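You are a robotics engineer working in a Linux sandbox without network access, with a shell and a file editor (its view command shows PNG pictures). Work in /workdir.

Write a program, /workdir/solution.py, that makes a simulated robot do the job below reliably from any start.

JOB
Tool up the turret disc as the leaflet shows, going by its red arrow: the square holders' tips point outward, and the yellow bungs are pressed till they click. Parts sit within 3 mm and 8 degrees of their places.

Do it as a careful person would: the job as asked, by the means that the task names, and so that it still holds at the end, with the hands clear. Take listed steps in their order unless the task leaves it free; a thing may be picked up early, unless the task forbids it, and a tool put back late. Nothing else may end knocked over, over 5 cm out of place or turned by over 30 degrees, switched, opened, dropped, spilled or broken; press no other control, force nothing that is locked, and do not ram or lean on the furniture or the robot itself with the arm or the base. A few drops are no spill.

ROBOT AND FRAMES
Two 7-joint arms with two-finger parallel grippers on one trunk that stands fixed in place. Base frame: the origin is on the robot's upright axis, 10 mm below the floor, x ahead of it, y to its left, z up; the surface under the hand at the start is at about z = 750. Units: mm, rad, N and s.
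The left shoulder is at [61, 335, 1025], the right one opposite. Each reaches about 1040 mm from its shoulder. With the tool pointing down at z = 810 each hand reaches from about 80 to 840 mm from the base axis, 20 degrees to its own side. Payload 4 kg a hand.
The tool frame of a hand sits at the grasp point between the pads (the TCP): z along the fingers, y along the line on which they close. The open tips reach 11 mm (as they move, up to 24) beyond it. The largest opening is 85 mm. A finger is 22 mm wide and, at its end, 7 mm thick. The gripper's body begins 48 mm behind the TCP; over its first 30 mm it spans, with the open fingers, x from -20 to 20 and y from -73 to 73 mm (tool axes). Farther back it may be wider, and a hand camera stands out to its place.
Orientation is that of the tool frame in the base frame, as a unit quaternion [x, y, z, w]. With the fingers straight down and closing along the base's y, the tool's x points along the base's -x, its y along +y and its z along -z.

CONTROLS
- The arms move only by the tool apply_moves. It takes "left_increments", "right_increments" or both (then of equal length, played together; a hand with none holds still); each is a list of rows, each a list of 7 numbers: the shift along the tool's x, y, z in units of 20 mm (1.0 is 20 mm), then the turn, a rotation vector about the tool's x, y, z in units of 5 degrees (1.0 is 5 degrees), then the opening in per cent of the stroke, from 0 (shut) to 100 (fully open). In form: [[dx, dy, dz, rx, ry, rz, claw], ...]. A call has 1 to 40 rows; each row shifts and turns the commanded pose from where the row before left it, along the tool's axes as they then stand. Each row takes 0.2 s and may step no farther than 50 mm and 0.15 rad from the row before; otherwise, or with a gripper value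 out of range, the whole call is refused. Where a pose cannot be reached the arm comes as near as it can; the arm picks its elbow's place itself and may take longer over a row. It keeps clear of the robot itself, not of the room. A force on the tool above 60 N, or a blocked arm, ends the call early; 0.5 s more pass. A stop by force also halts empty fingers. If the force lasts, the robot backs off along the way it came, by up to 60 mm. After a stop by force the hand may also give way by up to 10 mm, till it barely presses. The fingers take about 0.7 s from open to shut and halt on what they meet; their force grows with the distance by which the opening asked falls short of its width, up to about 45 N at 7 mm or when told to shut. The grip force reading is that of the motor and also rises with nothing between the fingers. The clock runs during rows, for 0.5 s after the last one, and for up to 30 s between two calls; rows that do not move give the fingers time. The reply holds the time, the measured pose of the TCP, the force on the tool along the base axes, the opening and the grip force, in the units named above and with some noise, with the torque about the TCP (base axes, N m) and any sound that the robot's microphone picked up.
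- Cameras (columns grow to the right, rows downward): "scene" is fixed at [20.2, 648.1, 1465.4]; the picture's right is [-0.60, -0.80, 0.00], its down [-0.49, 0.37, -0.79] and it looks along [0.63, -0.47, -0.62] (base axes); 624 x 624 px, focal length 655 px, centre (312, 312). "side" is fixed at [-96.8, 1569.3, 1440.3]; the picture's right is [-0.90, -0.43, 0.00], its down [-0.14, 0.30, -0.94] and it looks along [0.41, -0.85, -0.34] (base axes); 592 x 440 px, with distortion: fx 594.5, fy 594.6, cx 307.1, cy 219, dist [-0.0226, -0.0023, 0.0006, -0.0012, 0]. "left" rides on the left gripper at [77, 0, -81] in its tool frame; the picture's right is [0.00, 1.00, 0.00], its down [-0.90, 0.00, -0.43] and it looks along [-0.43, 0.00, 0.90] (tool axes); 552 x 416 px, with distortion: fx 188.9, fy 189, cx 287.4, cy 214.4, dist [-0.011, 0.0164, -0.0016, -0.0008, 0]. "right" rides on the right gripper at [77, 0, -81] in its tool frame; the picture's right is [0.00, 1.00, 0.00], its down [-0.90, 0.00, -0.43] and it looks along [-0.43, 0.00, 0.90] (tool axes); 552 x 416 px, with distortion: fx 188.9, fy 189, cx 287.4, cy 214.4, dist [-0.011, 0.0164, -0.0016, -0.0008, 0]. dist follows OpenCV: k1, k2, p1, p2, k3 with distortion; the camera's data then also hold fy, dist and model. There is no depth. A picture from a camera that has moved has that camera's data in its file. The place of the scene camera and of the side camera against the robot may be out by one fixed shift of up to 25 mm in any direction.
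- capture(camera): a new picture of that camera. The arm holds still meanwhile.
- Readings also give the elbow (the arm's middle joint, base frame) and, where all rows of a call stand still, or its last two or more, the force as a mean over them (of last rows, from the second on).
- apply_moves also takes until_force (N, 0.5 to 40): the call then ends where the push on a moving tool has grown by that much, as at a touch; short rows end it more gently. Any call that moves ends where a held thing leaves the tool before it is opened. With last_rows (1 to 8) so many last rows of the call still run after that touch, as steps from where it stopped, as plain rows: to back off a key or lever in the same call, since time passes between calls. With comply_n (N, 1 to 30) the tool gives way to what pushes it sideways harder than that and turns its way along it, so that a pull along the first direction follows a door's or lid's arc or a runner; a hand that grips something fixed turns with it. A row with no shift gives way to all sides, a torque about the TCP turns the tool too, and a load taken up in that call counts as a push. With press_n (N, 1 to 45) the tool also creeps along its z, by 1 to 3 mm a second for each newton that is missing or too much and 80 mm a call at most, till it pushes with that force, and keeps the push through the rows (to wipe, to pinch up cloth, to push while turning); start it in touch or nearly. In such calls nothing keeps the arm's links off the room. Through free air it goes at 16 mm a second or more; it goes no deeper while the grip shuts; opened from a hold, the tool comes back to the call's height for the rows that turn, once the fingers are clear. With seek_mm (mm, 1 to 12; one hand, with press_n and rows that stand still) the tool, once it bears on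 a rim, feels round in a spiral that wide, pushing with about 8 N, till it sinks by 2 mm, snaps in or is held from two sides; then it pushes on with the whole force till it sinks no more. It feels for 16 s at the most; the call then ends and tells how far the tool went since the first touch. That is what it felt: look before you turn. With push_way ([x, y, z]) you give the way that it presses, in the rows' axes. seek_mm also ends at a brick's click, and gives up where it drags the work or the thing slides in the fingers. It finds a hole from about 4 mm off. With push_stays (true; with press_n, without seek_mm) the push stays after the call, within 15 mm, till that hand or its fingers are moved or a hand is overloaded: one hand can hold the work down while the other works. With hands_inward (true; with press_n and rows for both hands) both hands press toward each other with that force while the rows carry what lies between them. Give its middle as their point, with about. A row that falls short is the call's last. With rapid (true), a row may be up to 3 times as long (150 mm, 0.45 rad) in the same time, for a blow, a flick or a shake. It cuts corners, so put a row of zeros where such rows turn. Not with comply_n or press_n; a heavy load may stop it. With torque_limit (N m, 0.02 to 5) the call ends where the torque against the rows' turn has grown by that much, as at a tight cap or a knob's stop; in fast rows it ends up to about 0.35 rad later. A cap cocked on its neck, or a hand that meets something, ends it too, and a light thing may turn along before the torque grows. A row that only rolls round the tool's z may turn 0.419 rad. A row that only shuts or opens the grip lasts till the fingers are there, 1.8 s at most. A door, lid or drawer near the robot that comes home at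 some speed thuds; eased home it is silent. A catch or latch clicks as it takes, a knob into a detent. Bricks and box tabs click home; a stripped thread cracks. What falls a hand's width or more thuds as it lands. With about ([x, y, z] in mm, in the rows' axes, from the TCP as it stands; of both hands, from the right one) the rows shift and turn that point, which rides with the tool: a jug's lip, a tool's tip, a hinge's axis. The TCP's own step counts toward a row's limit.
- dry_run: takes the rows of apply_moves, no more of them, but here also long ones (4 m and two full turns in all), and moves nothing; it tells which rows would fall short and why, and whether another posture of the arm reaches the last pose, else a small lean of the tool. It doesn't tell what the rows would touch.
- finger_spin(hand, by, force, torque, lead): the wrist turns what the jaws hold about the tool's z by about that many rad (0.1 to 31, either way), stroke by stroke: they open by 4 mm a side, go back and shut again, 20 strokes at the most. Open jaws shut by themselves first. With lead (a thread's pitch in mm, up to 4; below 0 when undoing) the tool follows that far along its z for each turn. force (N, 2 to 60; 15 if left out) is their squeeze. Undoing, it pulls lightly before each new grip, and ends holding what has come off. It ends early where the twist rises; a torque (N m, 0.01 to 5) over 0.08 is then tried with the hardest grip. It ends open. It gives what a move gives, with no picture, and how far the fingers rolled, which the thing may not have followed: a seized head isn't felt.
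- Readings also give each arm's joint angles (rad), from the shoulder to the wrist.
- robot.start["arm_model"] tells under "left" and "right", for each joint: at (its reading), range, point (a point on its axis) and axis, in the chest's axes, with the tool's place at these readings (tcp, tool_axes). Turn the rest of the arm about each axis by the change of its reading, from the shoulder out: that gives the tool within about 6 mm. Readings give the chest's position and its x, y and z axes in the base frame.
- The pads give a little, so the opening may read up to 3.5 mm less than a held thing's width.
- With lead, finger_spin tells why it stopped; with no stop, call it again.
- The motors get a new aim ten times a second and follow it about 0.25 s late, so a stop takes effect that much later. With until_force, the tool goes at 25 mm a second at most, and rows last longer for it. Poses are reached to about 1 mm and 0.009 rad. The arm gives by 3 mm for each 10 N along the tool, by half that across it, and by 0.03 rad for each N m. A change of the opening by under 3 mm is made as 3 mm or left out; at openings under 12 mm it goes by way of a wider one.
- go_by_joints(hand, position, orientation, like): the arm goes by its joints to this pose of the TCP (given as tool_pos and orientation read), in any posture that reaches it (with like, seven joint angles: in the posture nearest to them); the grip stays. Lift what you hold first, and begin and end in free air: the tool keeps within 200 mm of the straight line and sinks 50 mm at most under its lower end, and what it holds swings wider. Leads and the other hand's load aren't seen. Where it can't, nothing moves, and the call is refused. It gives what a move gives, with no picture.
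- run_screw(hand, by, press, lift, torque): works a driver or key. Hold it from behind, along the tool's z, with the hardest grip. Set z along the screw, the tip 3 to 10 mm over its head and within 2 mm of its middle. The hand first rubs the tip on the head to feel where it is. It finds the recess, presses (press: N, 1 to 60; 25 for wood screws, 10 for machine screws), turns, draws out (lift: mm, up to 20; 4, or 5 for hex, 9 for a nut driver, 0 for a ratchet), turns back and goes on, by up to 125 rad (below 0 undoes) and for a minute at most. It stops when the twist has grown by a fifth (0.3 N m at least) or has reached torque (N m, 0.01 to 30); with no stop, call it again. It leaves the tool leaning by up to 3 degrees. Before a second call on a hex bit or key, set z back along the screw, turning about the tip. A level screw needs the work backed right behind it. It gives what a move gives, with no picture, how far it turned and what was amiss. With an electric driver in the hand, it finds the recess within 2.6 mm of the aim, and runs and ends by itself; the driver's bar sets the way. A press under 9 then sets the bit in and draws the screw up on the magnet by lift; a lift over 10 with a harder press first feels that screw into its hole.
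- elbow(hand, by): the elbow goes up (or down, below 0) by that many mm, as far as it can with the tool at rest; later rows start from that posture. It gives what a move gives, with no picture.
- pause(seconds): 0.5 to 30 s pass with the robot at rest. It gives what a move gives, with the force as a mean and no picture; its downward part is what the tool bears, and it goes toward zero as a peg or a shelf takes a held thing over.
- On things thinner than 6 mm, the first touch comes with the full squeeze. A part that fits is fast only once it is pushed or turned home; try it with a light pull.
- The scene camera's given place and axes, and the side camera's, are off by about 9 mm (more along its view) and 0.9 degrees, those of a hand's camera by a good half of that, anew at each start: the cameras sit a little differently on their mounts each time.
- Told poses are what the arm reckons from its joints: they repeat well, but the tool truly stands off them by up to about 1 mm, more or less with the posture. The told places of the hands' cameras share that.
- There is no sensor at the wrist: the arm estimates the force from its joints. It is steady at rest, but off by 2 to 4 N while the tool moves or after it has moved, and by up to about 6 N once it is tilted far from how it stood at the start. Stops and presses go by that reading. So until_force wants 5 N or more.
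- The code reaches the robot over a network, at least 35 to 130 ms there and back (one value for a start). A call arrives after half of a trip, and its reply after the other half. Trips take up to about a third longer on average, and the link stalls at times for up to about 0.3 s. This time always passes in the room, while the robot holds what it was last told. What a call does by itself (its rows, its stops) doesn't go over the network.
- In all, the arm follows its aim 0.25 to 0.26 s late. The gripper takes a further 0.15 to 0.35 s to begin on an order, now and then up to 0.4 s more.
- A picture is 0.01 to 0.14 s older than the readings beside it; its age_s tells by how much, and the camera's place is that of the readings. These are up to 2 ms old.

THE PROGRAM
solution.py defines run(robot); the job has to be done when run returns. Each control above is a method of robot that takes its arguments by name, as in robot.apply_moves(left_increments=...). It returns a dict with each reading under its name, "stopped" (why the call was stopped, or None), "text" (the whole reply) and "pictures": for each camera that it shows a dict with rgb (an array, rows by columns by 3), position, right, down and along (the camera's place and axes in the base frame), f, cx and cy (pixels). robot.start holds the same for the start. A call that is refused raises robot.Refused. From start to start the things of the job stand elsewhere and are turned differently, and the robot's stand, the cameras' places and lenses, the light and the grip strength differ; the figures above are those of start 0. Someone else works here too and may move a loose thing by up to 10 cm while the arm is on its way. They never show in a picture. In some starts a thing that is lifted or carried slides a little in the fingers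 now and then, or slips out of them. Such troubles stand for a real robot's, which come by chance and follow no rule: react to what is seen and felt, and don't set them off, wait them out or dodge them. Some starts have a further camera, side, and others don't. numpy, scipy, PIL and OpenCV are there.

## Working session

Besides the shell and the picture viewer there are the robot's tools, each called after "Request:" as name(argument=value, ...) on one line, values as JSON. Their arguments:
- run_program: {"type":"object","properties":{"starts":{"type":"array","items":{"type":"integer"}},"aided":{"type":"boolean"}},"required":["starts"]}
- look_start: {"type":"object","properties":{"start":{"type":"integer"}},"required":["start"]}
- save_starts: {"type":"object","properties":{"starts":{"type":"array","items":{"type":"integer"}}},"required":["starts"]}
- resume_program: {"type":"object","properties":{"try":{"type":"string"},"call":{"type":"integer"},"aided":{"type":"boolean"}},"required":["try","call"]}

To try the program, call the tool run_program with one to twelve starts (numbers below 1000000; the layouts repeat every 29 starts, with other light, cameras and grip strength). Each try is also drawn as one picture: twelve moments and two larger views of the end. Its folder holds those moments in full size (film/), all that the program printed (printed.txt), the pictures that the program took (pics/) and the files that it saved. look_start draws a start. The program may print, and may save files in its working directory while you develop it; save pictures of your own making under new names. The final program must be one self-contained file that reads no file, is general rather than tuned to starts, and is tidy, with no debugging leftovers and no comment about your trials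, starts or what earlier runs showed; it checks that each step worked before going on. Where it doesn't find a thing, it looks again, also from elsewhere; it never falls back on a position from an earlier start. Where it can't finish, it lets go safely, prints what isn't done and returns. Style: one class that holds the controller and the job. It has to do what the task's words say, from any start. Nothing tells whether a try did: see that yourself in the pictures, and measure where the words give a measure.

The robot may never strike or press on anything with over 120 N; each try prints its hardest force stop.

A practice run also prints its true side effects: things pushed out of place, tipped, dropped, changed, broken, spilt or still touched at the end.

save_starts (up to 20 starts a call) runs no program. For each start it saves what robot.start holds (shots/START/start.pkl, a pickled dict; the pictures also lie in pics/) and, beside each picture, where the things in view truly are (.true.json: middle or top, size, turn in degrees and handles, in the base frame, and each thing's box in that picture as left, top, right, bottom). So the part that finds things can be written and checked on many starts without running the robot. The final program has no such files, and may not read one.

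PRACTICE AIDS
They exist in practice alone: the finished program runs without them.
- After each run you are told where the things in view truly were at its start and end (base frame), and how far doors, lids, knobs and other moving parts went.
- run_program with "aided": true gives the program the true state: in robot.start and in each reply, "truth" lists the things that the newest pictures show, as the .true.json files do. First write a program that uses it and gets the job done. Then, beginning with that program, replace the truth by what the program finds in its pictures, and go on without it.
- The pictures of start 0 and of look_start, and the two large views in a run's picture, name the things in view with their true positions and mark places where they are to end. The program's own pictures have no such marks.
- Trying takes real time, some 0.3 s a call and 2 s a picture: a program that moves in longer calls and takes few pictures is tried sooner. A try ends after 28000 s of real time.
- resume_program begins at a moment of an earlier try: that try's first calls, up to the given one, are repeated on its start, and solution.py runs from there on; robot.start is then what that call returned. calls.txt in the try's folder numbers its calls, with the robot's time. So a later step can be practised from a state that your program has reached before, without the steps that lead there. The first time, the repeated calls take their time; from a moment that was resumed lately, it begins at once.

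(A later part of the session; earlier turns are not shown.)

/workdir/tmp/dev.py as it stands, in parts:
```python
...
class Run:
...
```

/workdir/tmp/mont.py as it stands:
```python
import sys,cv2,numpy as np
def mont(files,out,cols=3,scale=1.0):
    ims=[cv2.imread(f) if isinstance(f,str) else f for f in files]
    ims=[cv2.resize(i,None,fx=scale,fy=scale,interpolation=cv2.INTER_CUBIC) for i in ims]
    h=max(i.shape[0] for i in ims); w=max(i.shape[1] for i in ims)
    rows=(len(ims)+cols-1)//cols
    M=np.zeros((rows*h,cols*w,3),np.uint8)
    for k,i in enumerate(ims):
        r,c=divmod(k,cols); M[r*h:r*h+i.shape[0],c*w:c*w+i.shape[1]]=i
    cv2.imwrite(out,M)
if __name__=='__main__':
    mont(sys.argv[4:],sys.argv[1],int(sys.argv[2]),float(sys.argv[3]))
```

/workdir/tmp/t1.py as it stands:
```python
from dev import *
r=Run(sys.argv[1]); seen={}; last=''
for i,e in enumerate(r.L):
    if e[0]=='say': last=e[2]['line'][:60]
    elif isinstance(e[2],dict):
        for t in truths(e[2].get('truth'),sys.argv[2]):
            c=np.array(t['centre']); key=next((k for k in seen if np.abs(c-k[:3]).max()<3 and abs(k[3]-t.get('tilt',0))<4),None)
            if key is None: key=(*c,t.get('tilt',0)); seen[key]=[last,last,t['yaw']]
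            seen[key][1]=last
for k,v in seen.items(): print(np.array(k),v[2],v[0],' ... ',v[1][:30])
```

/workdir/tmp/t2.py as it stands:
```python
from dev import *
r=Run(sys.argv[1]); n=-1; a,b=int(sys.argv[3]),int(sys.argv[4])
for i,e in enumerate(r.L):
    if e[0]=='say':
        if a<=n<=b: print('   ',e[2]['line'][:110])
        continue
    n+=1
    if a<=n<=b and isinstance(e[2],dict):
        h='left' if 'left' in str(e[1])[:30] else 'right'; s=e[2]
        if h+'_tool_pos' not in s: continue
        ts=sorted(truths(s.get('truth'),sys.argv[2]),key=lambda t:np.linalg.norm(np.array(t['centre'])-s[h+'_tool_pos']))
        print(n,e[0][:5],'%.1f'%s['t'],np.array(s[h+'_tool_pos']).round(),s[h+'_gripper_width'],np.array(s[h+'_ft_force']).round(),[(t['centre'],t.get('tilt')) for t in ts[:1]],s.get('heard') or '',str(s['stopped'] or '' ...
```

Request:
run_program(starts=[24,25,27,58,59,60,61,62,63,64,65,67], aided=true)

```text
start 24: the program ran to its end; ended at 639 s after 261 calls; force stops 0; side effects: none; picture: runs/022_start24/film.png
truly, at the start (base frame, mm): roughing holder middle [464.0, 349.0, 770.0], turned 119.0 degrees; finishing holder middle [531.0, 181.0, 770.0], turned 168.0 degrees; round holder middle [608.0, 456.0, 771.0], turned -170.0 degrees; reducing sleeve middle [536.0, -36.0, 758.0], turned 133.0 degrees; coated drill middle [826.0, -115.0, 796.0], turned -114.0 degrees; round holder middle [634.0, 324.0, 771.0], turned 4.0 degrees; reducing sleeve middle [538.0, 101.0, 758.0], turned -117.0 degrees; countersink middle [829.0, 26.0, 778.0], turned -48.0 degrees; round holder middle [659.0, 211.0, 771.0], turned 113.0 degrees; reducing sleeve middle [671.0, -233.0, 758.0], turned -49.0 degrees; reamer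 middle [780.0, -215.0, 801.0], turned -114.0 degrees; station bung middle [610.0, -85.0, 755.0], turned -3.0 degrees; station bung middle [604.0, -213.0, 755.0], turned -125.0 degrees; station bung middle [524.0, -177.0, 755.0], turned -55.0 degrees; short nylon block middle [547.0, 325.0, 760.0], turned -84.0 degrees; drill block middle [803.0, -165.0, 756.0], turned -114.0 degrees
truly, at the end (base frame, mm): roughing holder middle [574.0, 77.0, 806.0], turned -174.0 degrees; finishing holder middle [756.0, 94.0, 806.0], turned 5.0 degrees; round holder middle [615.0, 23.0, 807.0], turned 135.0 degrees; reducing sleeve middle [615.0, 23.0, 830.0], turned 143.0 degrees; coated drill middle [615.0, 23.0, 861.0], turned -93.0 degrees; round holder middle [727.0, 34.0, 807.0], turned -62.0 degrees; reducing sleeve middle [657.0, 164.0, 830.0], turned -107.0 degrees; countersink middle [728.0, 34.0, 848.0], turned -45.0 degrees; round holder middle [657.0, 165.0, 807.0], turned -174.0 degrees; reducing sleeve middle [727.0, 34.0, 830.0], turned -23.0 degrees; reamer middle [658.0, 164.0, 866.0], turned -81.0 degrees; station bung middle [716.0, 147.0, 811.0], turned 21.0 degrees; station bung middle [604.0, 136.0, 811.0], turned -104.0 degrees; station bung middle [673.0, 6.0, 811.0], turned -35.0 degrees; short nylon block middle [547.0, 325.0, 760.0], turned -84.0 degrees
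!end t=639 c261

start 25: the program ran to its end; ended at 621 s after 265 calls; force stops 0; side effects: none; picture: runs/022_start25/film.png
truly, at the start (base frame, mm): roughing holder middle [603.0, 321.0, 770.0], turned -75.0 degrees; finishing holder middle [473.0, 311.0, 778.0], turned 160.0 degrees; round holder middle [667.0, 464.0, 779.0], turned -82.0 degrees; reducing sleeve middle [487.0, 206.0, 758.0], turned 144.0 degrees; coated drill middle [733.0, -47.0, 796.0], turned -95.0 degrees; round holder middle [821.0, 353.0, 771.0], turned 48.0 degrees; reducing sleeve middle [774.0, -293.0, 758.0], turned -57.0 degrees; countersink middle [504.0, -190.0, 778.0], turned 173.0 degrees; round holder middle [756.0, 328.0, 771.0], turned 165.0 degrees; reducing sleeve middle [530.0, -297.0, 758.0], turned -76.0 degrees; reamer middle [723.0, -157.0, 801.0], turned -95.0 degrees; station bung middle [522.0, -43.0, 754.0], turned -43.0 degrees; station bung middle [578.0, -104.0, 754.0], turned -53.0 degrees; station bung middle [595.0, -167.0, 754.0], turned 85.0 degrees; short nylon block middle [496.0, 340.0, 760.0], turned -110.0 degrees; drill block middle [728.0, -102.0, 756.0], turned -95.0 degrees
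truly, at the end (base frame, mm): roughing holder middle [552.0, 102.0, 806.0], turned -174.0 degrees; finishing holder middle [733.0, 121.0, 806.0], turned 6.0 degrees; round holder middle [592.0, 49.0, 807.0], turned -135.0 degrees; reducing sleeve middle [592.0, 49.0, 830.0], turned 135.0 degrees; coated drill middle [592.0, 49.0, 861.0], turned -82.0 degrees; round holder middle [634.0, 191.0, 807.0], turned 41.0 degrees; reducing sleeve middle [705.0, 62.0, 830.0], turned -22.0 degrees; countersink middle [705.0, 62.0, 848.0], turned -169.0 degrees; round holder middle [705.0, 62.0, 807.0], turned 98.0 degrees; reducing sleeve middle [634.0, 191.0, 830.0], turned -27.0 degrees; reamer middle [634.0, 191.0, 866.0], turned -65.0 degrees; station bung middle [693.0, 174.0, 811.0], turned 43.0 degrees; station bung middle [651.0, 32.0, 811.0], turned -33.0 degrees; station bung middle [580.0, 162.0, 810.0], turned 92.0 degrees; short nylon block middle [495.0, 340.0, 760.0], turned -110.0 degrees; long nylon block middle [676.0, 394.0, 760.0], turned -82.0 degrees
!end t=621 c265

start 27: the program ran to its end; ended at 752 s after 287 calls; force stops 0; side effects: none; picture: runs/022_start27/film.png
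truly, at the start (base frame, mm): roughing holder middle [537.0, 302.0, 772.0], turned 152.0 degrees; finishing holder middle [546.0, 60.0, 772.0], turned -121.0 degrees; round holder middle [710.0, 301.0, 773.0], turned 145.0 degrees; reducing sleeve middle [559.0, -84.0, 760.0], turned -64.0 degrees; coated drill middle [743.0, -235.0, 798.0], turned -88.0 degrees; round holder middle [699.0, 206.0, 773.0], turned 94.0 degrees; reducing sleeve middle [623.0, -111.0, 760.0], turned -173.0 degrees; countersink middle [602.0, -161.0, 780.0], turned 94.0 degrees; round holder middle [717.0, 107.0, 773.0], turned -130.0 degrees; reducing sleeve middle [654.0, -178.0, 760.0], turned -145.0 degrees; reamer middle [746.0, -345.0, 803.0], turned -88.0 degrees; station bung middle [626.0, -274.0, 757.0], turned -148.0 degrees; station bung middle [567.0, -335.0, 757.0], turned -168.0 degrees; station bung middle [655.0, -403.0, 757.0], turned -89.0 degrees; short nylon block middle [629.0, 204.0, 762.0], turned -89.0 degrees; drill block middle [745.0, -290.0, 758.0], turned -88.0 degrees
truly, at the end (base frame, mm): roughing holder middle [637.0, -46.0, 808.0], turned -180.0 degrees; finishing holder middle [819.0, -44.0, 808.0], turned 0.0 degrees; round holder middle [672.0, -102.0, 809.0], turned 100.0 degrees; reducing sleeve middle [673.0, -102.0, 832.0], turned -73.0 degrees; coated drill middle [673.0, -102.0, 863.0], turned -79.0 degrees; round holder middle [727.0, 35.0, 809.0], turned 70.0 degrees; reducing sleeve middle [727.0, 36.0, 832.0], turned 125.0 degrees; countersink middle [785.0, -100.0, 850.0], turned 96.0 degrees; round holder middle [785.0, -100.0, 809.0], turned -149.0 degrees; reducing sleeve middle [785.0, -100.0, 832.0], turned -142.0 degrees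; reamer middle [727.0, 36.0, 868.0], turned -61.0 degrees; station bung middle [783.0, 13.0, 813.0], turned -143.0 degrees; station bung middle [670.0, 11.0, 813.0], turned 176.0 degrees; station bung middle [729.0, -125.0, 813.0], turned 10.0 degrees
!slid t=280 c116 kind=blue holder shift=-0.4 -5.8
!seek t=293 c119 kind=blue holder off=-6.0 -0.2 24.4 clicked=False stop=: it sank and bea
!unsure t=301 c123 kind=blue holder score=0.59 match=0.75 shift=-0.1 -0.1 0.1 home=False
!end t=752 c287

start 58: the program ran to its end; ended at 983 s after 405 calls; force stops 0; side effects: none; picture: runs/022_start58/film.png
truly, at the start (base frame, mm): roughing holder middle [499.0, 425.0, 787.0], turned -164.0 degrees; finishing holder middle [416.0, 370.0, 779.0], turned 176.0 degrees; round holder middle [671.0, 566.0, 780.0], turned 60.0 degrees; reducing sleeve middle [477.0, 284.0, 767.0], turned 85.0 degrees; coated drill middle [619.0, -25.0, 805.0], turned -68.0 degrees; round holder middle [747.0, 349.0, 788.0], turned -91.0 degrees; reducing sleeve middle [643.0, -275.0, 767.0], turned -24.0 degrees; countersink middle [556.0, -126.0, 787.0], turned -69.0 degrees; round holder middle [649.0, 316.0, 780.0], turned 20.0 degrees; reducing sleeve middle [849.0, -109.0, 767.0], turned -147.0 degrees; reamer middle [659.0, -127.0, 810.0], turned -68.0 degrees; station bung middle [515.0, -14.0, 763.0], turned -77.0 degrees; station bung middle [512.0, -71.0, 763.0], turned -71.0 degrees; station bung middle [540.0, -241.0, 763.0], turned -155.0 degrees; short nylon block middle [520.0, 395.0, 769.0], turned -74.0 degrees; drill block middle [639.0, -76.0, 765.0], turned -68.0 degrees
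truly, at the end (base frame, mm): roughing holder middle [529.0, 158.0, 815.0], turned -172.0 degrees; finishing holder middle [710.0, 184.0, 815.0], turned 8.0 degrees; round holder middle [571.0, 107.0, 816.0], turned -119.0 degrees; reducing sleeve middle [571.0, 107.0, 839.0], turned 72.0 degrees; coated drill middle [572.0, 107.0, 870.0], turned -67.0 degrees; round holder middle [608.0, 250.0, 816.0], turned -98.0 degrees; reducing sleeve middle [683.0, 122.0, 839.0], turned -21.0 degrees; countersink middle [683.0, 122.0, 857.0], turned -54.0 degrees; round holder middle [683.0, 122.0, 816.0], turned -122.0 degrees; reducing sleeve middle [608.0, 250.0, 839.0], turned -120.0 degrees; reamer middle [608.0, 250.0, 875.0], turned -36.0 degrees; station bung middle [668.0, 235.0, 820.0], turned 14.0 degrees; station bung middle [630.0, 92.0, 819.0], turned -110.0 degrees; station bung middle [556.0, 219.0, 820.0], turned -148.0 degrees; short nylon block middle [520.0, 395.0, 769.0], turned -74.0 degrees
!lost t=328 c140 kind=round holder width=0.000 z=104.83
!lost t=472 c197 kind=round holder width=0.000 z=96.82
!end t=982 c405

start 59: the program ran to its end; ended at 891 s after 381 calls; force stops 0; side effects: none; picture: runs/022_start59/film.png
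truly, at the start (base frame, mm): roughing holder middle [602.0, 1.0, 761.0], turned -86.0 degrees; finishing holder middle [480.0, -199.0, 761.0], turned -23.0 degrees; round holder middle [757.0, 2.0, 762.0], turned -37.0 degrees; reducing sleeve middle [654.0, -750.0, 749.0], turned -65.0 degrees; coated drill middle [629.0, -531.0, 786.0], turned -148.0 degrees; round holder middle [806.0, -304.0, 770.0], turned -123.0 degrees; reducing sleeve middle [482.0, -479.0, 749.0], turned -10.0 degrees; countersink middle [524.0, -724.0, 769.0], turned 36.0 degrees; round holder middle [707.0, -263.0, 762.0], turned 174.0 degrees; reducing sleeve middle [325.0, -578.0, 749.0], turned 97.0 degrees; reamer middle [536.0, -589.0, 792.0], turned -148.0 degrees; station bung middle [425.0, -435.0, 745.0], turned -47.0 degrees; station bung middle [316.0, -420.0, 745.0], turned 177.0 degrees; station bung middle [280.0, -528.0, 745.0], turned 122.0 degrees; short nylon block middle [639.0, -81.0, 751.0], turned -122.0 degrees; drill block middle [582.0, -560.0, 747.0], turned -148.0 degrees
truly, at the end (base frame, mm): roughing holder middle [509.0, -294.0, 797.0], turned 148.0 degrees; finishing holder middle [664.0, -392.0, 797.0], turned -32.0 degrees; round holder middle [629.0, -275.0, 798.0], turned 10.0 degrees; reducing sleeve middle [629.0, -275.0, 821.0], turned -12.0 degrees; coated drill middle [509.0, -361.0, 851.0], turned -137.0 degrees; round holder middle [604.0, -421.0, 798.0], turned -99.0 degrees; reducing sleeve middle [509.0, -361.0, 821.0], turned 8.0 degrees; countersink middle [605.0, -421.0, 839.0], turned 70.0 degrees; round holder middle [509.0, -361.0, 798.0], turned -150.0 degrees; reducing sleeve middle [605.0, -421.0, 821.0], turned 133.0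 degrees; reamer middle [629.0, -275.0, 857.0], turned -91.0 degrees; station bung middle [544.0, -411.0, 801.0], turned -31.0 degrees; station bung middle [569.0, -265.0, 801.0], turned -63.0 degrees; station bung middle [664.0, -325.0, 801.0], turned 177.0 degrees; drill block middle [587.0, -541.0, 747.0], turned -157.0 degrees
!lost t=341 c150 kind=round holder width=0.000 z=52.68
!lost t=458 c205 kind=round holder width=12.70 z=52.76
!unsure t=585 c260 kind=round holder score=0.56 match=0.69 shift=-0.1 -0.0 -0.6 home=False
!unsure t=636 c283 kind=sleeve score=0.81 match=0.60 shift=0.1 -0.0 -0.4 home=False
!seek t=808 c351 kind=reamer off=0.1 -0.3 21.2 clicked=False stop=
!unsure t=815 c355 kind=reamer score=0.19 match=0.64 shift=0.0 0.0 -0.1 home=False
!end t=891 c381

start 60: the program ran to its end; ended at 722 s after 314 calls; force stops 0; side effects: none; picture: runs/022_start60/film.png
truly, at the start (base frame, mm): roughing holder middle [589.0, -120.0, 781.0], turned 136.0 degrees; finishing holder middle [497.0, -272.0, 773.0], turned 169.0 degrees; round holder middle [709.0, -191.0, 782.0], turned -132.0 degrees; reducing sleeve middle [370.0, -344.0, 761.0], turned 141.0 degrees; coated drill middle [432.0, -700.0, 799.0], turned -141.0 degrees; round holder middle [761.0, -341.0, 774.0], turned -85.0 degrees; reducing sleeve middle [637.0, -516.0, 761.0], turned 103.0 degrees; countersink middle [163.0, -696.0, 781.0], turned -89.0 degrees; round holder middle [696.0, -395.0, 774.0], turned 82.0 degrees; reducing sleeve middle [593.0, -579.0, 761.0], turned 146.0 degrees; reamer middle [347.0, -770.0, 804.0], turned -141.0 degrees; station bung middle [328.0, -474.0, 758.0], turned 121.0 degrees; station bung middle [293.0, -543.0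, 758.0], turned -148.0 degrees; station bung middle [292.0, -694.0, 758.0], turned -114.0 degrees; drill block middle [390.0, -735.0, 759.0], turned -141.0 degrees; short nylon block middle [573.0, -153.0, 763.0], turned -134.0 degrees
truly, at the end (base frame, mm): roughing holder middle [442.0, -403.0, 809.0], turned 146.0 degrees; finishing holder middle [593.0, -505.0, 809.0], turned -34.0 degrees; round holder middle [533.0, -532.0, 810.0], turned -136.0 degrees; reducing sleeve middle [439.0, -469.0, 833.0], turned 121.0 degrees; coated drill middle [439.0, -469.0, 864.0], turned -119.0 degrees; round holder middle [563.0, -388.0, 810.0], turned -90.0 degrees; reducing sleeve middle [563.0, -388.0, 833.0], turned 98.0 degrees; countersink middle [533.0, -532.0, 851.0], turned -34.0 degrees; round holder middle [439.0, -469.0, 810.0], turned 5.0 degrees; reducing sleeve middle [533.0, -532.0, 833.0], turned -161.0 degrees; reamer middle [563.0, -388.0, 869.0], turned -89.0 degrees; station bung middle [596.0, -439.0, 814.0], turned 152.0 degrees; station bung middle [473.0, -520.0, 814.0], turned 134.0 degrees; station bung middle [503.0, -375.0, 814.0], turned -134.0 degrees; drill block middle [390.0, -734.0, 759.0], turned -141.0 degrees; turret leaflet middle [751.0, -660.0, 877.0], turned -123.0 degrees
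!lost t=534 c236 kind=countersink width=0.000 z=77.37
!end t=722 c314

start 61: the program ran to its end; ended at 630 s after 263 calls; force stops 0; side effects: none; picture: runs/022_start61/film.png
truly, at the start (base frame, mm): roughing holder middle [530.0, 471.0, 763.0], turned -112.0 degrees; finishing holder middle [433.0, 179.0, 763.0], turned 155.0 degrees; round holder middle [631.0, 470.0, 764.0], turned 141.0 degrees; reducing sleeve middle [781.0, 156.0, 751.0], turned -4.0 degrees; coated drill middle [779.0, -36.0, 789.0], turned -104.0 degrees; round holder middle [724.0, 331.0, 772.0], turned -56.0 degrees; reducing sleeve middle [678.0, -322.0, 751.0], turned -52.0 degrees; countersink middle [506.0, 63.0, 771.0], turned 24.0 degrees; round holder middle [624.0, 257.0, 764.0], turned -88.0 degrees; reducing sleeve middle [494.0, 111.0, 751.0], turned -39.0 degrees; reamer middle [751.0, -143.0, 794.0], turned -104.0 degrees; station bung middle [615.0, -69.0, 748.0], turned 62.0 degrees; station bung middle [522.0, -52.0, 748.0], turned 40.0 degrees; station bung middle [594.0, -128.0, 748.0], turned -78.0 degrees; drill block middle [765.0, -90.0, 749.0], turned -104.0 degrees; short nylon block middle [510.0, 320.0, 753.0], turned -82.0 degrees
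truly, at the end (base frame, mm): roughing holder middle [549.0, 73.0, 799.0], turned -172.0 degrees; finishing holder middle [729.0, 98.0, 799.0], turned 8.0 degrees; round holder middle [591.0, 22.0, 800.0], turned 87.0 degrees; reducing sleeve middle [628.0, 165.0, 823.0], turned -58.0 degrees; coated drill middle [591.0, 22.0, 854.0], turned -93.0 degrees; round holder middle [703.0, 38.0, 800.0], turned -128.0 degrees; reducing sleeve middle [591.0, 22.0, 823.0], turned -12.0 degrees; countersink middle [703.0, 38.0, 841.0], turned 27.0 degrees; round holder middle [628.0, 165.0, 800.0], turned -110.0 degrees; reducing sleeve middle [703.0, 38.0, 823.0], turned -30.0 degrees; reamer middle [627.0, 165.0, 860.0], turned -86.0 degrees; station bung middle [687.0, 149.0, 804.0], turned 125.0 degrees; station bung middle [650.0, 6.0, 804.0], turned 65.0 degrees; station bung middle [575.0, 134.0, 804.0], turned -70.0 degrees; short nylon block middle [510.0, 320.0, 753.0], turned -82.0 degrees
!end t=630 c263

start 62: the program ran to its end; ended at 701 s after 283 calls; force stops 0; side effects: none; picture: runs/022_start62/film.png
truly, at the start (base frame, mm): roughing holder middle [529.0, 196.0, 772.0], turned -19.0 degrees; finishing holder middle [495.0, 74.0, 772.0], turned 87.0 degrees; round holder middle [869.0, 211.0, 781.0], turned -126.0 degrees; reducing sleeve middle [533.0, -459.0, 760.0], turned 39.0 degrees; coated drill middle [674.0, -318.0, 798.0], turned -90.0 degrees; round holder middle [677.0, 135.0, 773.0], turned 16.0 degrees; reducing sleeve middle [632.0, 56.0, 760.0], turned 97.0 degrees; countersink middle [825.0, -65.0, 780.0], turned -122.0 degrees; round holder middle [788.0, 98.0, 781.0], turned -126.0 degrees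; reducing sleeve middle [759.0, -249.0, 760.0], turned 171.0 degrees; reamer middle [673.0, -428.0, 803.0], turned -90.0 degrees; station bung middle [500.0, -268.0, 756.0], turned -10.0 degrees; station bung middle [600.0, -248.0, 756.0], turned 76.0 degrees; station bung middle [457.0, -356.0, 756.0], turned 53.0 degrees; drill block middle [674.0, -373.0, 758.0], turned -90.0 degrees; short nylon block middle [608.0, 160.0, 762.0], turned -98.0 degrees
truly, at the end (base frame, mm): roughing holder middle [575.0, -87.0, 808.0], turned 171.0 degrees; finishing holder middle [756.0, -115.0, 808.0], turned -9.0 degrees; round holder middle [677.0, -22.0, 809.0], turned 154.0 degrees; reducing sleeve middle [601.0, -149.0, 832.0], turned 77.0 degrees; coated drill middle [602.0, -149.0, 863.0], turned -77.0 degrees; round holder middle [601.0, -149.0, 809.0], turned -13.0 degrees; reducing sleeve middle [713.0, -165.0, 832.0], turned 43.0 degrees; countersink middle [713.0, -165.0, 850.0], turned -118.0 degrees; round holder middle [713.0, -165.0, 809.0], turned -120.0 degrees; reducing sleeve middle [677.0, -22.0, 832.0], turned -172.0 degrees; reamer middle [677.0, -21.0, 868.0], turned -56.0 degrees; station bung middle [653.0, -180.0, 813.0], turned 62.0 degrees; station bung middle [729.0, -53.0, 813.0], turned 72.0 degrees; station bung middle [618.0, -37.0, 812.0], turned 75.0 degrees; drill block middle [673.0, -374.0, 758.0], turned -90.0 degrees
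!end t=701 c283

start 63: the program ran to its end; ended at 836 s after 341 calls; force stops 0; side effects: none; picture: runs/022_start63/film.png
truly, at the start (base frame, mm): roughing holder middle [542.0, 175.0, 775.0], turned -179.0 degrees; finishing holder middle [438.0, 171.0, 767.0], turned -68.0 degrees; round holder middle [565.0, 285.0, 768.0], turned -32.0 degrees; reducing sleeve middle [557.0, -334.0, 755.0], turned -65.0 degrees; coated drill middle [702.0, -236.0, 792.0], turned -92.0 degrees; round holder middle [645.0, 260.0, 776.0], turned -91.0 degrees; reducing sleeve middle [622.0, -363.0, 755.0], turned -30.0 degrees; countersink middle [758.0, -156.0, 775.0], turned 86.0 degrees; round holder middle [643.0, 190.0, 776.0], turned -91.0 degrees; reducing sleeve middle [599.0, -473.0, 755.0], turned -9.0 degrees; reamer middle [698.0, -346.0, 798.0], turned -92.0 degrees; station bung middle [453.0, -66.0, 751.0], turned -104.0 degrees; station bung middle [495.0, -254.0, 751.0], turned -136.0 degrees; station bung middle [440.0, -352.0, 751.0], turned -36.0 degrees; drill block middle [700.0, -291.0, 753.0], turned -92.0 degrees; short nylon block middle [554.0, 140.0, 757.0], turned -89.0 degrees
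truly, at the end (base frame, mm): roughing holder middle [535.0, -49.0, 803.0], turned -180.0 degrees; finishing holder middle [718.0, -45.0, 803.0], turned 1.0 degrees; round holder middle [572.0, -105.0, 804.0], turned -81.0 degrees; reducing sleeve middle [626.0, 33.0, 827.0], turned 81.0 degrees; coated drill middle [572.0, -104.0, 857.0], turned -75.0 degrees; round holder middle [625.0, 33.0, 804.0], turned -107.0 degrees; reducing sleeve middle [685.0, -102.0, 827.0], turned 8.0 degrees; countersink middle [685.0, -102.0, 845.0], turned 90.0 degrees; round holder middle [685.0, -103.0, 804.0], turned -88.0 degrees; reducing sleeve middle [572.0, -105.0, 827.0], turned 38.0 degrees; reamer middle [626.0, 33.0, 863.0], turned -55.0 degrees; station bung middle [628.0, -127.0, 808.0], turned -51.0 degrees; station bung middle [682.0, 11.0, 808.0], turned -106.0 degrees; station bung middle [569.0, 8.0, 807.0], turned -4.0 degrees
!seek t=334 c141 kind=round holder off=5.8 -6.0 11.1 clicked=False stop=: it sank and bea
!unsure t=341 c145 kind=round holder score=0.014 match=0.25 shift=0.0 -0.0 -0.1 home=False
!lost t=507 c211 kind=sleeve width=0.000 z=89.23
!unsure t=652 c275 kind=sleeve score=0.35 match=0.76 shift=-0.0 -0.0 -0.4 home=False
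!end t=836 c341

start 64: the program ran to its end; ended at 630 s after 260 calls; force stops 0; side effects: none; picture: runs/022_start64/film.png
truly, at the start (base frame, mm): roughing holder middle [377.0, 405.0, 780.0], turned -149.0 degrees; finishing holder middle [413.0, 345.0, 780.0], turned -149.0 degrees; round holder middle [544.0, 675.0, 773.0], turned 144.0 degrees; reducing sleeve middle [584.0, 92.0, 760.0], turned -16.0 degrees; coated drill middle [857.0, 138.0, 797.0], turned -83.0 degrees; round holder middle [428.0, 516.0, 773.0], turned -5.0 degrees; reducing sleeve middle [689.0, 140.0, 760.0], turned -172.0 degrees; countersink middle [695.0, 42.0, 780.0], turned -107.0 degrees; round holder middle [466.0, 282.0, 773.0], turned -147.0 degrees; reducing sleeve middle [525.0, 146.0, 760.0], turned -112.0 degrees; reamer middle [871.0, 28.0, 803.0], turned -83.0 degrees; station bung middle [605.0, -9.0, 756.0], turned 76.0 degrees; station bung middle [744.0, -119.0, 756.0], turned 23.0 degrees; station bung middle [661.0, -85.0, 756.0], turned -31.0 degrees; short nylon block middle [405.0, 381.0, 762.0], turned -59.0 degrees; long nylon block middle [526.0, 532.0, 762.0], turned -59.0 degrees
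truly, at the end (base frame, mm): roughing holder middle [536.0, 215.0, 808.0], turned -149.0 degrees; finishing holder middle [692.0, 311.0, 808.0], turned 31.0 degrees; round holder middle [572.0, 331.0, 809.0], turned 105.0 degrees; reducing sleeve middle [595.0, 186.0, 832.0], turned 1.0 degrees; coated drill middle [595.0, 186.0, 862.0], turned -81.0 degrees; round holder middle [691.0, 244.0, 809.0], turned -81.0 degrees; reducing sleeve middle [691.0, 244.0, 832.0], turned -145.0 degrees; countersink middle [691.0, 244.0, 850.0], turned -98.0 degrees; round holder middle [595.0, 185.0, 809.0], turned -158.0 degrees; reducing sleeve middle [573.0, 331.0, 832.0], turned -8.0 degrees; reamer middle [573.0, 331.0, 868.0], turned -96.0 degrees; station bung middle [655.0, 195.0, 812.0], turned 92.0 degrees; station bung middle [536.0, 282.0, 813.0], turned 16.0 degrees; station bung middle [633.0, 341.0, 813.0], turned -100.0 degrees; long nylon block middle [526.0, 532.0, 762.0], turned -59.0 degrees; short nylon block middle [404.0, 381.0, 762.0], turned -59.0 degrees
!joints t=0 c0 
!end t=630 c260

start 65: the program ran to its end; ended at 959 s after 422 calls; force stops 0; side effects: none; picture: runs/022_start65/film.png
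truly, at the start (base frame, mm): roughing holder middle [598.0, -285.0, 770.0], turned 142.0 degrees; finishing holder middle [516.0, -173.0, 778.0], turned 122.0 degrees; round holder middle [928.0, -223.0, 771.0], turned 81.0 degrees; reducing sleeve middle [335.0, -791.0, 758.0], turned -3.0 degrees; coated drill middle [493.0, -678.0, 795.0], turned -150.0 degrees; round holder middle [795.0, -321.0, 771.0], turned -170.0 degrees; reducing sleeve middle [236.0, -594.0, 758.0], turned 168.0 degrees; countersink middle [127.0, -638.0, 778.0], turned 65.0 degrees; round holder middle [666.0, -348.0, 779.0], turned -131.0 degrees; reducing sleeve middle [628.0, -554.0, 758.0], turned -22.0 degrees; reamer middle [398.0, -732.0, 801.0], turned -150.0 degrees; station bung middle [361.0, -546.0, 754.0], turned -104.0 degrees; station bung middle [306.0, -608.0, 754.0], turned -30.0 degrees; station bung middle [306.0, -503.0, 754.0], turned -133.0 degrees; short nylon block middle [552.0, -165.0, 760.0], turned -148.0 degrees; drill block middle [446.0, -705.0, 756.0], turned -150.0 degrees
truly, at the end (base frame, mm): roughing holder middle [428.0, -396.0, 806.0], turned 141.0 degrees; finishing holder middle [568.0, -513.0, 806.0], turned -40.0 degrees; round holder middle [550.0, -394.0, 807.0], turned -39.0 degrees; reducing sleeve middle [506.0, -534.0, 830.0], turned 22.0 degrees; coated drill middle [419.0, -461.0, 860.0], turned -134.0 degrees; round holder middle [505.0, -534.0, 807.0], turned -167.0 degrees; reducing sleeve middle [550.0, -394.0, 830.0], turned 119.0 degrees; countersink middle [506.0, -534.0, 848.0], turned 125.0 degrees; round holder middle [419.0, -462.0, 807.0], turned -92.0 degrees; reducing sleeve middle [419.0, -462.0, 830.0],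 turned -18.0 degrees; reamer middle [550.0, -394.0, 866.0], turned -115.0 degrees; station bung middle [491.0, -375.0, 810.0], turned -113.0 degrees; station bung middle [447.0, -516.0, 810.0], turned -8.0 degrees; station bung middle [578.0, -448.0, 810.0], turned -99.0 degrees; drill block middle [455.0, -682.0, 756.0], turned -160.0 degrees
!lost t=278 c133 kind=round holder width=0.000 z=53.07
!lost t=430 c201 kind=sleeve width=0.000 z=116.08
!lost t=612 c285 kind=sleeve width=0.000 z=13.67
!seek t=859 c388 kind=reamer off=0.7 -0.5 21.2 clicked=False stop=
!unsure t=866 c392 kind=reamer score=0.16 match=0.54 shift=0.0 -0.1 -0.1 home=False
!end t=959 c422

start 67: the program ran to its end; ended at 948 s after 389 calls; force stops 0; side effects: none; picture: runs/022_start67/film.png
truly, at the start (base frame, mm): roughing holder middle [614.0, -97.0, 782.0], turned 166.0 degrees; finishing holder middle [598.0, -165.0, 782.0], turned 166.0 degrees; round holder middle [716.0, 18.0, 775.0], turned 40.0 degrees; reducing sleeve middle [484.0, -479.0, 762.0], turned -110.0 degrees; coated drill middle [569.0, -572.0, 799.0], turned -112.0 degrees; round holder middle [874.0, -259.0, 775.0], turned -45.0 degrees; reducing sleeve middle [403.0, -497.0, 762.0], turned -137.0 degrees; countersink middle [303.0, -719.0, 782.0], turned 79.0 degrees; round holder middle [779.0, -265.0, 775.0], turned -127.0 degrees; reducing sleeve middle [697.0, -416.0, 762.0], turned 150.0 degrees; reamer middle [528.0, -674.0, 805.0], turned -112.0 degrees; station bung middle [351.0, -352.0, 758.0], turned -25.0 degrees; station bung middle [297.0, -556.0, 758.0], turned 153.0 degrees; station bung middle [395.0, -598.0, 758.0], turned -124.0 degrees; drill block middle [549.0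, -623.0, 760.0], turned -112.0 degrees; short nylon block middle [617.0, -133.0, 764.0], turned -104.0 degrees
truly, at the end (base frame, mm): roughing holder middle [481.0, -288.0, 810.0], turned 148.0 degrees; finishing holder middle [637.0, -384.0, 810.0], turned -32.0 degrees; round holder middle [577.0, -414.0, 811.0], turned 30.0 degrees; reducing sleeve middle [601.0, -268.0, 834.0], turned 127.0 degrees; coated drill middle [481.0, -354.0, 864.0], turned -94.0 degrees; round holder middle [601.0, -268.0, 811.0], turned -134.0 degrees; reducing sleeve middle [578.0, -414.0, 834.0], turned 125.0 degrees; countersink middle [578.0, -414.0, 852.0], turned 143.0 degrees; round holder middle [481.0, -354.0, 811.0], turned -85.0 degrees; reducing sleeve middle [481.0, -354.0, 834.0], turned 161.0 degrees; reamer middle [600.0, -268.0, 870.0], turned -61.0 degrees; station bung middle [541.0, -258.0, 814.0], turned 89.0 degrees; station bung middle [637.0, -318.0, 814.0], turned -149.0 degrees; station bung middle [517.0, -404.0, 814.0], turned -33.0 degrees; drill block middle [548.0, -623.0, 760.0], turned -112.0 degrees
!slid t=287 c127 kind=red holder shift=-0.6 -3.5
!slid t=312 c139 kind=round holder shift=-0.7 -4.4
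!lost t=364 c162 kind=round holder width=0.000 z=38.09
!lost t=558 c239 kind=sleeve width=0.000 z=14.77
!unsure t=772 c325 kind=sleeve score=0.59 match=0.71 shift=-0.0 0.0 -0.5 home=False
!end t=948 c389
```

```bash
cd /workdir; python tmp/t1.py 022_start59 "drill block"; python tmp/t1.py 022_start65 "drill block"; grep -n -A12 "plan.*kind=reamer" runs/022_start59/notes.txt | cut -c1-170; grep -n -A12 "plan.*kind=reamer" runs/022_start65/notes.txt | cut -c1-170
```

```text
[ 582. -560.  747.    0.] -148.0   ...  grip t=778 c344 width=15.50 wa
[ 587. -541.  747.    0.] -157.0 !unsure t=815 c355 kind=reamer score=0.19 match=0.64 shift=0  ...  tips t=885 c380 kind=red holde
[ 446. -705.  756.    0.] -150.0   ...  grip t=828 c381 width=15.60 wa
[ 455. -682.  756.    0.] -160.0 inspect t=895 c401 views=4 loose=1 kind=reamer score=0.42 ma  ...  tips t=956 c421 kind=red holde
109:plan t=769 c340 kind=reamer station=7 hand=right cost=0.33 tilts=0.0 0.0 0.0 0.0
110-sight t=772 c342 kind=reamer score=0.64 match=0.65 shift=-0.0 -0.0
111-grip t=778 c344 width=15.50 want=15.20
112-hold t=784 c347 kind=reamer score=0.094 match=0.31 shift=0.0 0.0 turn=0.000
113-taker t=784 c347 kind=sleeve score=0.44 match=0.68 shift=0.0 -0.1
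114-in t=789 c349 off=-0.3 0.3 22.0 clicked=False
115-!seek t=808 c351 kind=reamer off=0.1 -0.3 21.2 clicked=False stop=
116-!unsure t=815 c355 kind=reamer score=0.19 match=0.64 shift=0.0 0.0 -0.1 home=False
117-inspect t=832 c363 views=4 loose=1 kind=reamer score=0.39 match=0.57 merit=0.93 tilt=0.000
118-tips t=855 c371 kind=blue holder score=0.67 match=0.61 turn=0.0 0.0 -0.6
119-tips t=885 c380 kind=red holder score=0.73 match=0.53 turn=0.0 0.0 -0.5
120-!end t=891 c381 
124:plan t=820 c377 kind=reamer station=7 hand=right cost=0.33 tilts=0.0 0.0 0.0 0.0
125-sight t=823 c379 kind=reamer score=0.58 match=0.37 shift=0.0 -0.0
126-grip t=828 c381 width=15.60 want=15.20
127-hold t=835 c384 kind=reamer score=0.16 match=0.31 shift=0.0 0.0 turn=-0.000
128-taker t=835 c384 kind=sleeve score=0.40 match=0.62 shift=-0.1 0.0
129-in t=840 c386 off=0.3 -0.6 22.5 clicked=False
130-!seek t=859 c388 kind=reamer off=0.7 -0.5 21.2 clicked=False stop=
131-!unsure t=866 c392 kind=reamer score=0.16 match=0.54 shift=0.0 -0.1 -0.1 home=False
132-inspect t=895 c401 views=4 loose=1 kind=reamer score=0.42 match=0.59 merit=0.87 tilt=0.000
133-tips t=925 c411 kind=blue holder score=0.77 match=0.68 turn=0.0 0.0 0.0
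134-tips t=956 c421 kind=red holder score=0.67 match=0.49 turn=0.0 0.0 0.2
135-!end t=959 c422 
```

```bash
cd /workdir && python tmp/t2.py 022_start59 reamer 340 356; python tmp/t2.py 022_start65 reamer 377 393; cat > tmp/x1.py <<'E'
from dev import *
r=Run(sys.argv[1]); n=-1
for e in r.L:
    if e[0]=='say': continue
    n+=1
    if int(sys.argv[2])<=n<=int(sys.argv[3]):
        print(n,e[0],{k:(np.array(v).round(2) if 'incr' in k else v) for k,v in e[1].items()}); print(e[2]['text'][:int(sys.argv[4])] if isinstance(e[2],dict) else e[2])
E
python tmp/x1.py 022_start59 345 346 300
```

```text
    seated t=769 c340 kind=countersink score=0.23 match=0.40 shift=0.0 0.0 -0.1 home=True
    plan t=769 c340 kind=reamer station=7 hand=right cost=0.33 tilts=0.0 0.0 0.0 0.0
341 apply 771.8 [ 537. -590.  891.] 26.0 [ 0. -1. -1.] [([536.0, -589.0, 792.0], 0)]  
    sight t=772 c342 kind=reamer score=0.64 match=0.65 shift=-0.0 -0.0
343 apply 775.5 [ 537. -589.  827.] 26.0 [-0.  0.  2.] [([536.0, -589.0, 792.0], 0)]  
344 apply 777.5 [ 537. -589.  827.] 15.5 [0. 0. 2.] [([536.0, -589.0, 792.0], 0)]  
    grip t=778 c344 width=15.50 want=15.20
345 apply 779.2 [ 537. -589.  866.] 15.5 [-0. -1. -1.] [([536.0, -589.0, 808.0], 1)]  
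346 apply 784.0 [ 629. -275.  964.] 15.5 [-1.  1. -0.] [([628.0, -275.0, 907.0], 1)]  
    hold t=784 c347 kind=reamer score=0.094 match=0.31 shift=0.0 0.0 turn=0.000
    taker t=784 c347 kind=sleeve score=0.44 match=0.68 shift=0.0 -0.1
348 apply 785.6 [ 630. -275.  945.] 15.5 [1. 0. 0.] [([629.0, -275.0, 887.0], 0)]  
349 apply 789.0 [ 629. -275.  914.] 15.5 [ 1. -0.  2.] [([629.0, -275.0, 857.0], 0)]  hand): the force on the tool change
    in t=789 c349 off=-0.3 0.3 22.0 clicked=False
350 apply 791.2 [ 630. -275.  914.] 15.5 [ 0. -1. 16.] [([629.0, -275.0, 857.0], 1)]  
351 apply 807.9 [ 630. -275.  914.] 15.5 [2. 1. 7.] [([629.0, -275.0, 857.0], 0)]  
    !seek t=808 c351 kind=reamer off=0.1 -0.3 21.2 clicked=False stop=
352 apply 810.1 [ 631. -275.  914.] 15.5 [ 0.  0. 17.] [([630.0, -275.0, 857.0], 1)]  
353 apply 812.2 [ 631. -275.  914.] 26.5 [ 1. -1.  1.] [([629.0, -275.0, 857.0], 0)]  
354 apply 814.6 [ 629. -276.  961.] 26.5 [-1.  0.  1.] [([629.0, -275.0, 857.0], 0)]  
    !unsure t=815 c355 kind=reamer score=0.19 match=0.64 shift=0.0 0.0 -0.1 home=False
356 apply 816.4 [ 596. -290.  943.] 0.0 [2. 1. 0.] [([629.0, -275.0, 857.0], 0)]  
    seated t=820 c377 kind=countersink score=0.18 match=0.31 shift=0.1 0.0 -0.2 home=True
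    plan t=820 c377 kind=reamer station=7 hand=right cost=0.33 tilts=0.0 0.0 0.0 0.0
378 apply 822.9 [ 397. -734.  900.] 26.4 [ 1.  0. -1.] [([398.0, -732.0, 801.0], 0)]  
    sight t=823 c379 kind=reamer score=0.58 match=0.37 shift=0.0 -0.0
380 apply 826.2 [ 397. -734.  850.] 26.4 [ 1. -0. -1.] [([398.0, -732.0, 801.0], 0)]  
381 apply 828.2 [ 398. -734.  850.] 15.6 [1. 1. 0.] [([397.0, -733.0, 801.0], 0)]  
    grip t=828 c381 width=15.60 want=15.20
382 apply 830.0 [ 397. -734.  890.] 15.3 [-1.  0. -2.] [([397.0, -732.0, 817.0], 1)]  
383 apply 834.9 [ 551. -392.  986.] 15.3 [ 1. -3. -3.] [([549.0, -392.0, 913.0], 0)]  
    hold t=835 c384 kind=reamer score=0.16 match=0.31 shift=0.0 0.0 turn=-0.000
    taker t=835 c384 kind=sleeve score=0.40 match=0.62 shift=-0.1 0.0
385 apply 836.6 [ 550. -394.  968.] 15.3 [ 1. -2. -2.] [([549.0, -394.0, 895.0], 1)]  
386 apply 839.8 [ 551. -394.  938.] 15.3 [ 2. -1. -1.] [([549.0, -393.0, 866.0], 0)]  hand): the force on the tool change
    in t=840 c386 off=0.3 -0.6 22.5 clicked=False
387 apply 842.0 [ 552. -394.  938.] 15.3 [-1. -1. 17.] [([550.0, -394.0, 866.0], 1)]  
388 apply 858.8 [ 551. -394.  937.] 15.6 [ 3. -2.  8.] [([550.0, -394.0, 866.0], 0)]  
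    !seek t=859 c388 kind=reamer off=0.7 -0.5 21.2 clicked=False stop=
389 apply 861.0 [ 551. -394.  937.] 15.6 [ 1. -2. 16.] [([549.0, -394.0, 866.0], 0)]  
390 apply 863.1 [ 551. -394.  937.] 26.4 [-0. -1. -2.] [([550.0, -394.0, 866.0], 0)]  
391 apply 865.5 [ 550. -393.  987.] 26.4 [-0.  0. -2.] [([550.0, -394.0, 866.0], 0)]  
    !unsure t=866 c392 kind=reamer score=0.16 match=0.54 shift=0.0 -0.1 -0.1 home=False
393 apply 873.3 [ 522. -366.  950.] 0.0 [ 3. -1. -1.] [([550.0, -394.0, 866.0], 0)]  
345 apply_moves {'right_increments': array([[-0.  ,  0.  , -0.49, -0.  , -0.  ,  0.  ,  0.  ],
       [-0.  ,  0.  , -0.49, -0.  , -0.  ,  0.  ,  0.  ],
       [-0.  ,  0.  , -0.49, -0.  , -0.  ,  0.  ,  0.  ],
       [-0.  ,  0.  , -0.49, -0.  , -0.  ,  0.  ,  0.  ],
       [ 0.  ,  0.  ,  0.  ,  0.  , -0.  ,  0.  ,  0.  ],
       [ 0.  ,  0.  ,  0.  ,  0.  , -0.  ,  0.  ,  0.  ]])}
t: 779.2
left_tool_pos: [366.9, 589.1, 997.2]
left_orientation: [0.94, 0.341, 0.001, 0.003]
left_ft_force: [1.0, 0.2, 1.3]
left_mean force: [1.08, 0.17, 1.19]
left_torque: [0.04, 0.1, -0.03]
left_gripper_width: 0.0
left_finger_force: 45.1
left_joint angles: [0.061, 0.394, 1.079, 1.73, -0.374, 1.241,
346 apply_moves {'right_increments': array([[-0.  ,  0.  , -0.03, -0.  , -0.  ,  0.  ,  0.  ],
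       [-0.44, -0.84, -0.25, -0.01, -0.13, -0.52,  0.  ],
       [-0.39, -0.85, -0.28, -0.01, -0.11, -0.52,  0.  ],
       [-0.33, -0.86, -0.27, -0.01, -0.09, -0.52,  0.  ],
       [-0.27, -0.87, -0.27, -0.02, -0.08, -0.53,  0.  ],
       [-0.21, -0.87, -0.27, -0.02, -0.06, -0.53,  0.  ],
       [-0.14, -0.88, -0.27, -0.02, -0.05, -0.53,  0.  ],
       [-0.08, -0.88, -0.28, -0.02, -0.03, -0.53,  0.  ],
       [-0.02, -0.88, -0.28, -0.02, -0.02, -0.53,  0.  ],
       [ 0.03, -0.88, -0.45, -0.02, -0.  , -0.53,  0.  ],
       [ 0.08, -0.88, -0.53, -0.02,  0.01, -0.53,  0.  ],
       [ 0.17, -0.87, -0.01, -0.02,  0.02, -0.52,  0.  ],
       [ 0.23, -0.87, -0.13, -0.02,  0.04, -0.52,  0.  ],
       [ 0.28, -0.86, -0.28, -0.02,  0.05, -0.51,  0.  ],
       [ 0.34, -0.85, -0.28, -0.02,  0.07, -0.51,  0.  ],
       [ 0.4 , -0.84, -0.28, -0.02,  0.08, -0.5 ,  0.  ],
       [ 0.46, -0.82, -0.28, -0.02,  0.1 , -0.5 ,  0.  ],
       [ 0.52, -0.81, -0.28, -0.02,  0.12, -0.49,  0.  ],
       [ 0.58, -0.79, -0.28, -0.02,  0.13, -0.48,  0.  ],
       [-0.  ,  0.  ,  0.  , -0.  , -0.  , -0.  ,  0.  ],
       [-0.  ,  0.  ,  0.  , -0.  , -0.  , -0.  ,  0.  ]])}
t: 784.0
left_tool_pos: [366.9, 589.3, 997.2]
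left_orientation: [0.94, 0.341, 0.001, 0.003]
left_ft_force: [-0.3, 1.7, 1.7]
left_mean force: [-0.31, 1.68, 1.8]
left_torque: [-0.17, -0.06, 0.0]
left_gripper_width: 0.0
left_finger_force: 44.9
left_joint angles: [0.061, 0.394, 1.079, 1.73, -0.374, 1.24
```

```bash
cd /workdir && grep -n -A40 "plan.*kind=reamer" runs/021_start49/notes.txt | cut -c1-150 | head -60; python tmp/t1.py 021_start49 reamer | cut -c1-150
```

```text
103:plan t=598 c277 kind=reamer station=7 hand=right cost=0.75 tilts=0.0 0.0 15.0 15.0
104-sight t=601 c279 kind=reamer score=0.52 match=0.49 shift=0.0 -0.1
105-grip t=608 c281 width=15.30 want=15.20
106-inject t=618 c287 
107-!lost t=618 c287 kind=reamer width=0.000 z=141.20
108-survey t=654 c315 views=13 fixed=5 loose=1 wanted=1
109-inspect t=691 c325 views=4 loose=1 kind=reamer score=0.73 match=0.58 merit=1.31 tilt=87.83
110:plan t=691 c325 kind=reamer station=7 hand=right cost=2.77 tilts=87.8 0.0 27.8 60.0
111-sight t=699 c327 kind=reamer score=0.82 match=0.66 shift=0.3 0.1
112-grip t=704 c329 width=12.00 want=11.50
113-inject t=719 c335 
114-!lost t=719 c335 kind=reamer width=0.000 z=242.94
115-survey t=757 c363 views=13 fixed=5 loose=1 wanted=1
116-inspect t=798 c374 views=4 loose=1 kind=reamer score=0.84 match=0.65 merit=1.49 tilt=87.02
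117:plan t=798 c374 kind=reamer station=7 hand=left cost=5.33 tilts=87.0 0.0 30.5 60.0
118-sight t=811 c377 kind=reamer score=0.78 match=0.35 shift=-0.0 0.2
119-grip t=816 c379 width=0.000 want=15.20
120-!width t=816 c379 width=0.000 want=15.20
121-inspect t=857 c393 views=4 loose=1 kind=reamer score=0.84 match=0.70 merit=1.55 tilt=88.81
122:plan t=857 c393 kind=reamer station=None hand=right cost=9.98 tilts=88.8 88.8 13.8 13.8
123-sight t=866 c395 kind=reamer score=0.85 match=0.65 shift=-0.0 0.1
124-grip t=871 c397 width=12.00 want=11.50
125-hold t=876 c400 kind=reamer score=0.57 match=0.33 shift=0.0 0.4 turn=-0.000
126-down t=880 c402 off=0.2 0.0 0.9
127-inspect t=906 c412 views=4 loose=1 kind=reamer score=0.59 match=0.65 merit=1.25 tilt=88.52
128:plan t=906 c412 kind=reamer station=7 hand=left cost=2.73 tilts=88.5 0.0 43.5 45.0
129-sight t=920 c415 kind=reamer score=0.84 match=0.65 shift=0.2 -0.5
130-grip t=925 c417 width=16.00 want=15.20
131-inject t=938 c423 
132-!lost t=938 c423 kind=reamer width=0.000 z=99.14
133-survey t=981 c451 views=13 fixed=5 loose=1 wanted=1
134-inspect t=1019 c461 views=4 loose=1 kind=reamer score=0.17 match=0.15 merit=0.32 tilt=180.00
135-inspect t=1054 c470 views=4 loose=1 kind=reamer score=0.13 match=0.20 merit=0.33 tilt=0.000
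136-inspect t=1084 c481 views=4 loose=1 kind=reamer score=0.34 match=0.25 merit=0.58 tilt=22.85
137-inspect t=1115 c490 views=4 loose=1 kind=reamer score=0.16 match=0.20 merit=0.36 tilt=0.000
138-survey t=1162 c517 views=13 fixed=5 loose=1 wanted=1
139-inspect t=1211 c527 views=4 loose=1 kind=reamer score=0.24 match=0.036 merit=0.24 tilt=0.000
140-inspect t=1230 c536 views=4 loose=1 kind=reamer score=0.000 match=0.000 merit=0.000 tilt=41.58
141-inspect t=1258 c546 views=4 loose=1 kind=reamer score=0.25 match=0.23 merit=0.48 tilt=159.22
142-inspect t=1297 c557 views=4 loose=1 kind=reamer score=0.30 match=0.19 merit=0.50 tilt=24.28
143-survey t=1343 c585 views=13 fixed=5 loose=1 wanted=1
144-inspect t=1390 c595 views=4 loose=1 kind=reamer score=0.20 match=0.20 merit=0.40 tilt=180.00
145-inspect t=1390 c595 views=0 loose=0 kind=reamer score=None match=None merit=None tilt=None
146-inspect t=1410 c604 views=4 loose=1 kind=reamer score=0.21 match=0.24 merit=0.45 tilt=22.46
147-inspect t=1451 c615 views=4 loose=1 kind=reamer score=0.32 match=0.25 merit=0.54 tilt=50.29
148-tips t=1482 c624 kind=blue holder score=0.73 match=0.70 turn=0.0 0.0 -0.1
149-tips t=1514 c633 kind=red holder score=0.72 match=0.66 turn=0.0 0.0 0.5
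150-!end t=1523 c635 
[ 691. -272.  805.    0.] -109.0   ...  sight t=601 c279 kind=reamer s
[ 691. -271.  843.    0.] -109.0 grip t=608 c281 width=15.30 want=15.20  ...  grip t=608 c281 width=15.30 wa
[ 680. -234.  851.    2.] -104.0 grip t=608 c281 width=15.30 want=15.20  ...  grip t=608 c281 width=15.30 wa
[ 646. -151.  752.   88.] -156.0 grip t=608 c281 width=15.30 want=15.20  ...  sight t=699 c327 kind=reamer s
[ 646. -151.  767.   89.] -156.0 grip t=704 c329 width=12.00 want=11.50  ...  grip t=704 c329 width=12.00 wa
[677. -51. 932.  71.] 99.0 grip t=704 c329 width=12.00 want=11.50  ...  grip t=704 c329 width=12.00 wa
[762. -86. 752.  88.] 82.0 grip t=704 c329 width=12.00 want=11.50  ...  sight t=811 c377 kind=reamer s
[764. -80. 752.  88.] 83.0 !width t=816 c379 width=0.000 want=15.20  ...  sight t=866 c395 kind=reamer s
[763. -79. 767.  89.] 83.0 grip t=871 c397 width=12.00 want=11.50  ...  grip t=871 c397 width=12.00 wa
[ 551. -141.  781.   88.] 105.0 grip t=871 c397 width=12.00 want=11.50  ...  grip t=871 c397 width=12.00 wa
[ 551. -138.  770.   88.] 104.0 hold t=876 c400 kind=reamer score=0.57 match=0.33 shift=0.0   ...  hold t=876 c400 kind=reamer sc
[ 551. -139.  752.   89.] 104.0 hold t=876 c400 kind=reamer score=0.57 match=0.33 shift=0.0   ...  sight t=920 c415 kind=reamer s
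[ 552. -139.  767.   89.] 104.0 grip t=925 c417 width=16.00 want=15.20  ...  grip t=925 c417 width=16.00 wa
[384.  68. 805.  36.] 143.0 grip t=925 c417 width=16.00 want=15.20  ...  grip t=925 c417 width=16.00 wa
[504. 313.  28.  72.] 159.0 grip t=925 c417 width=16.00 want=15.20  ...  grip t=925 c417 width=16.00 wa
[506. 319.  12.  88.] 157.0 grip t=925 c417 width=16.00 want=15.20  ...  tips t=1514 c633 kind=red hold
```

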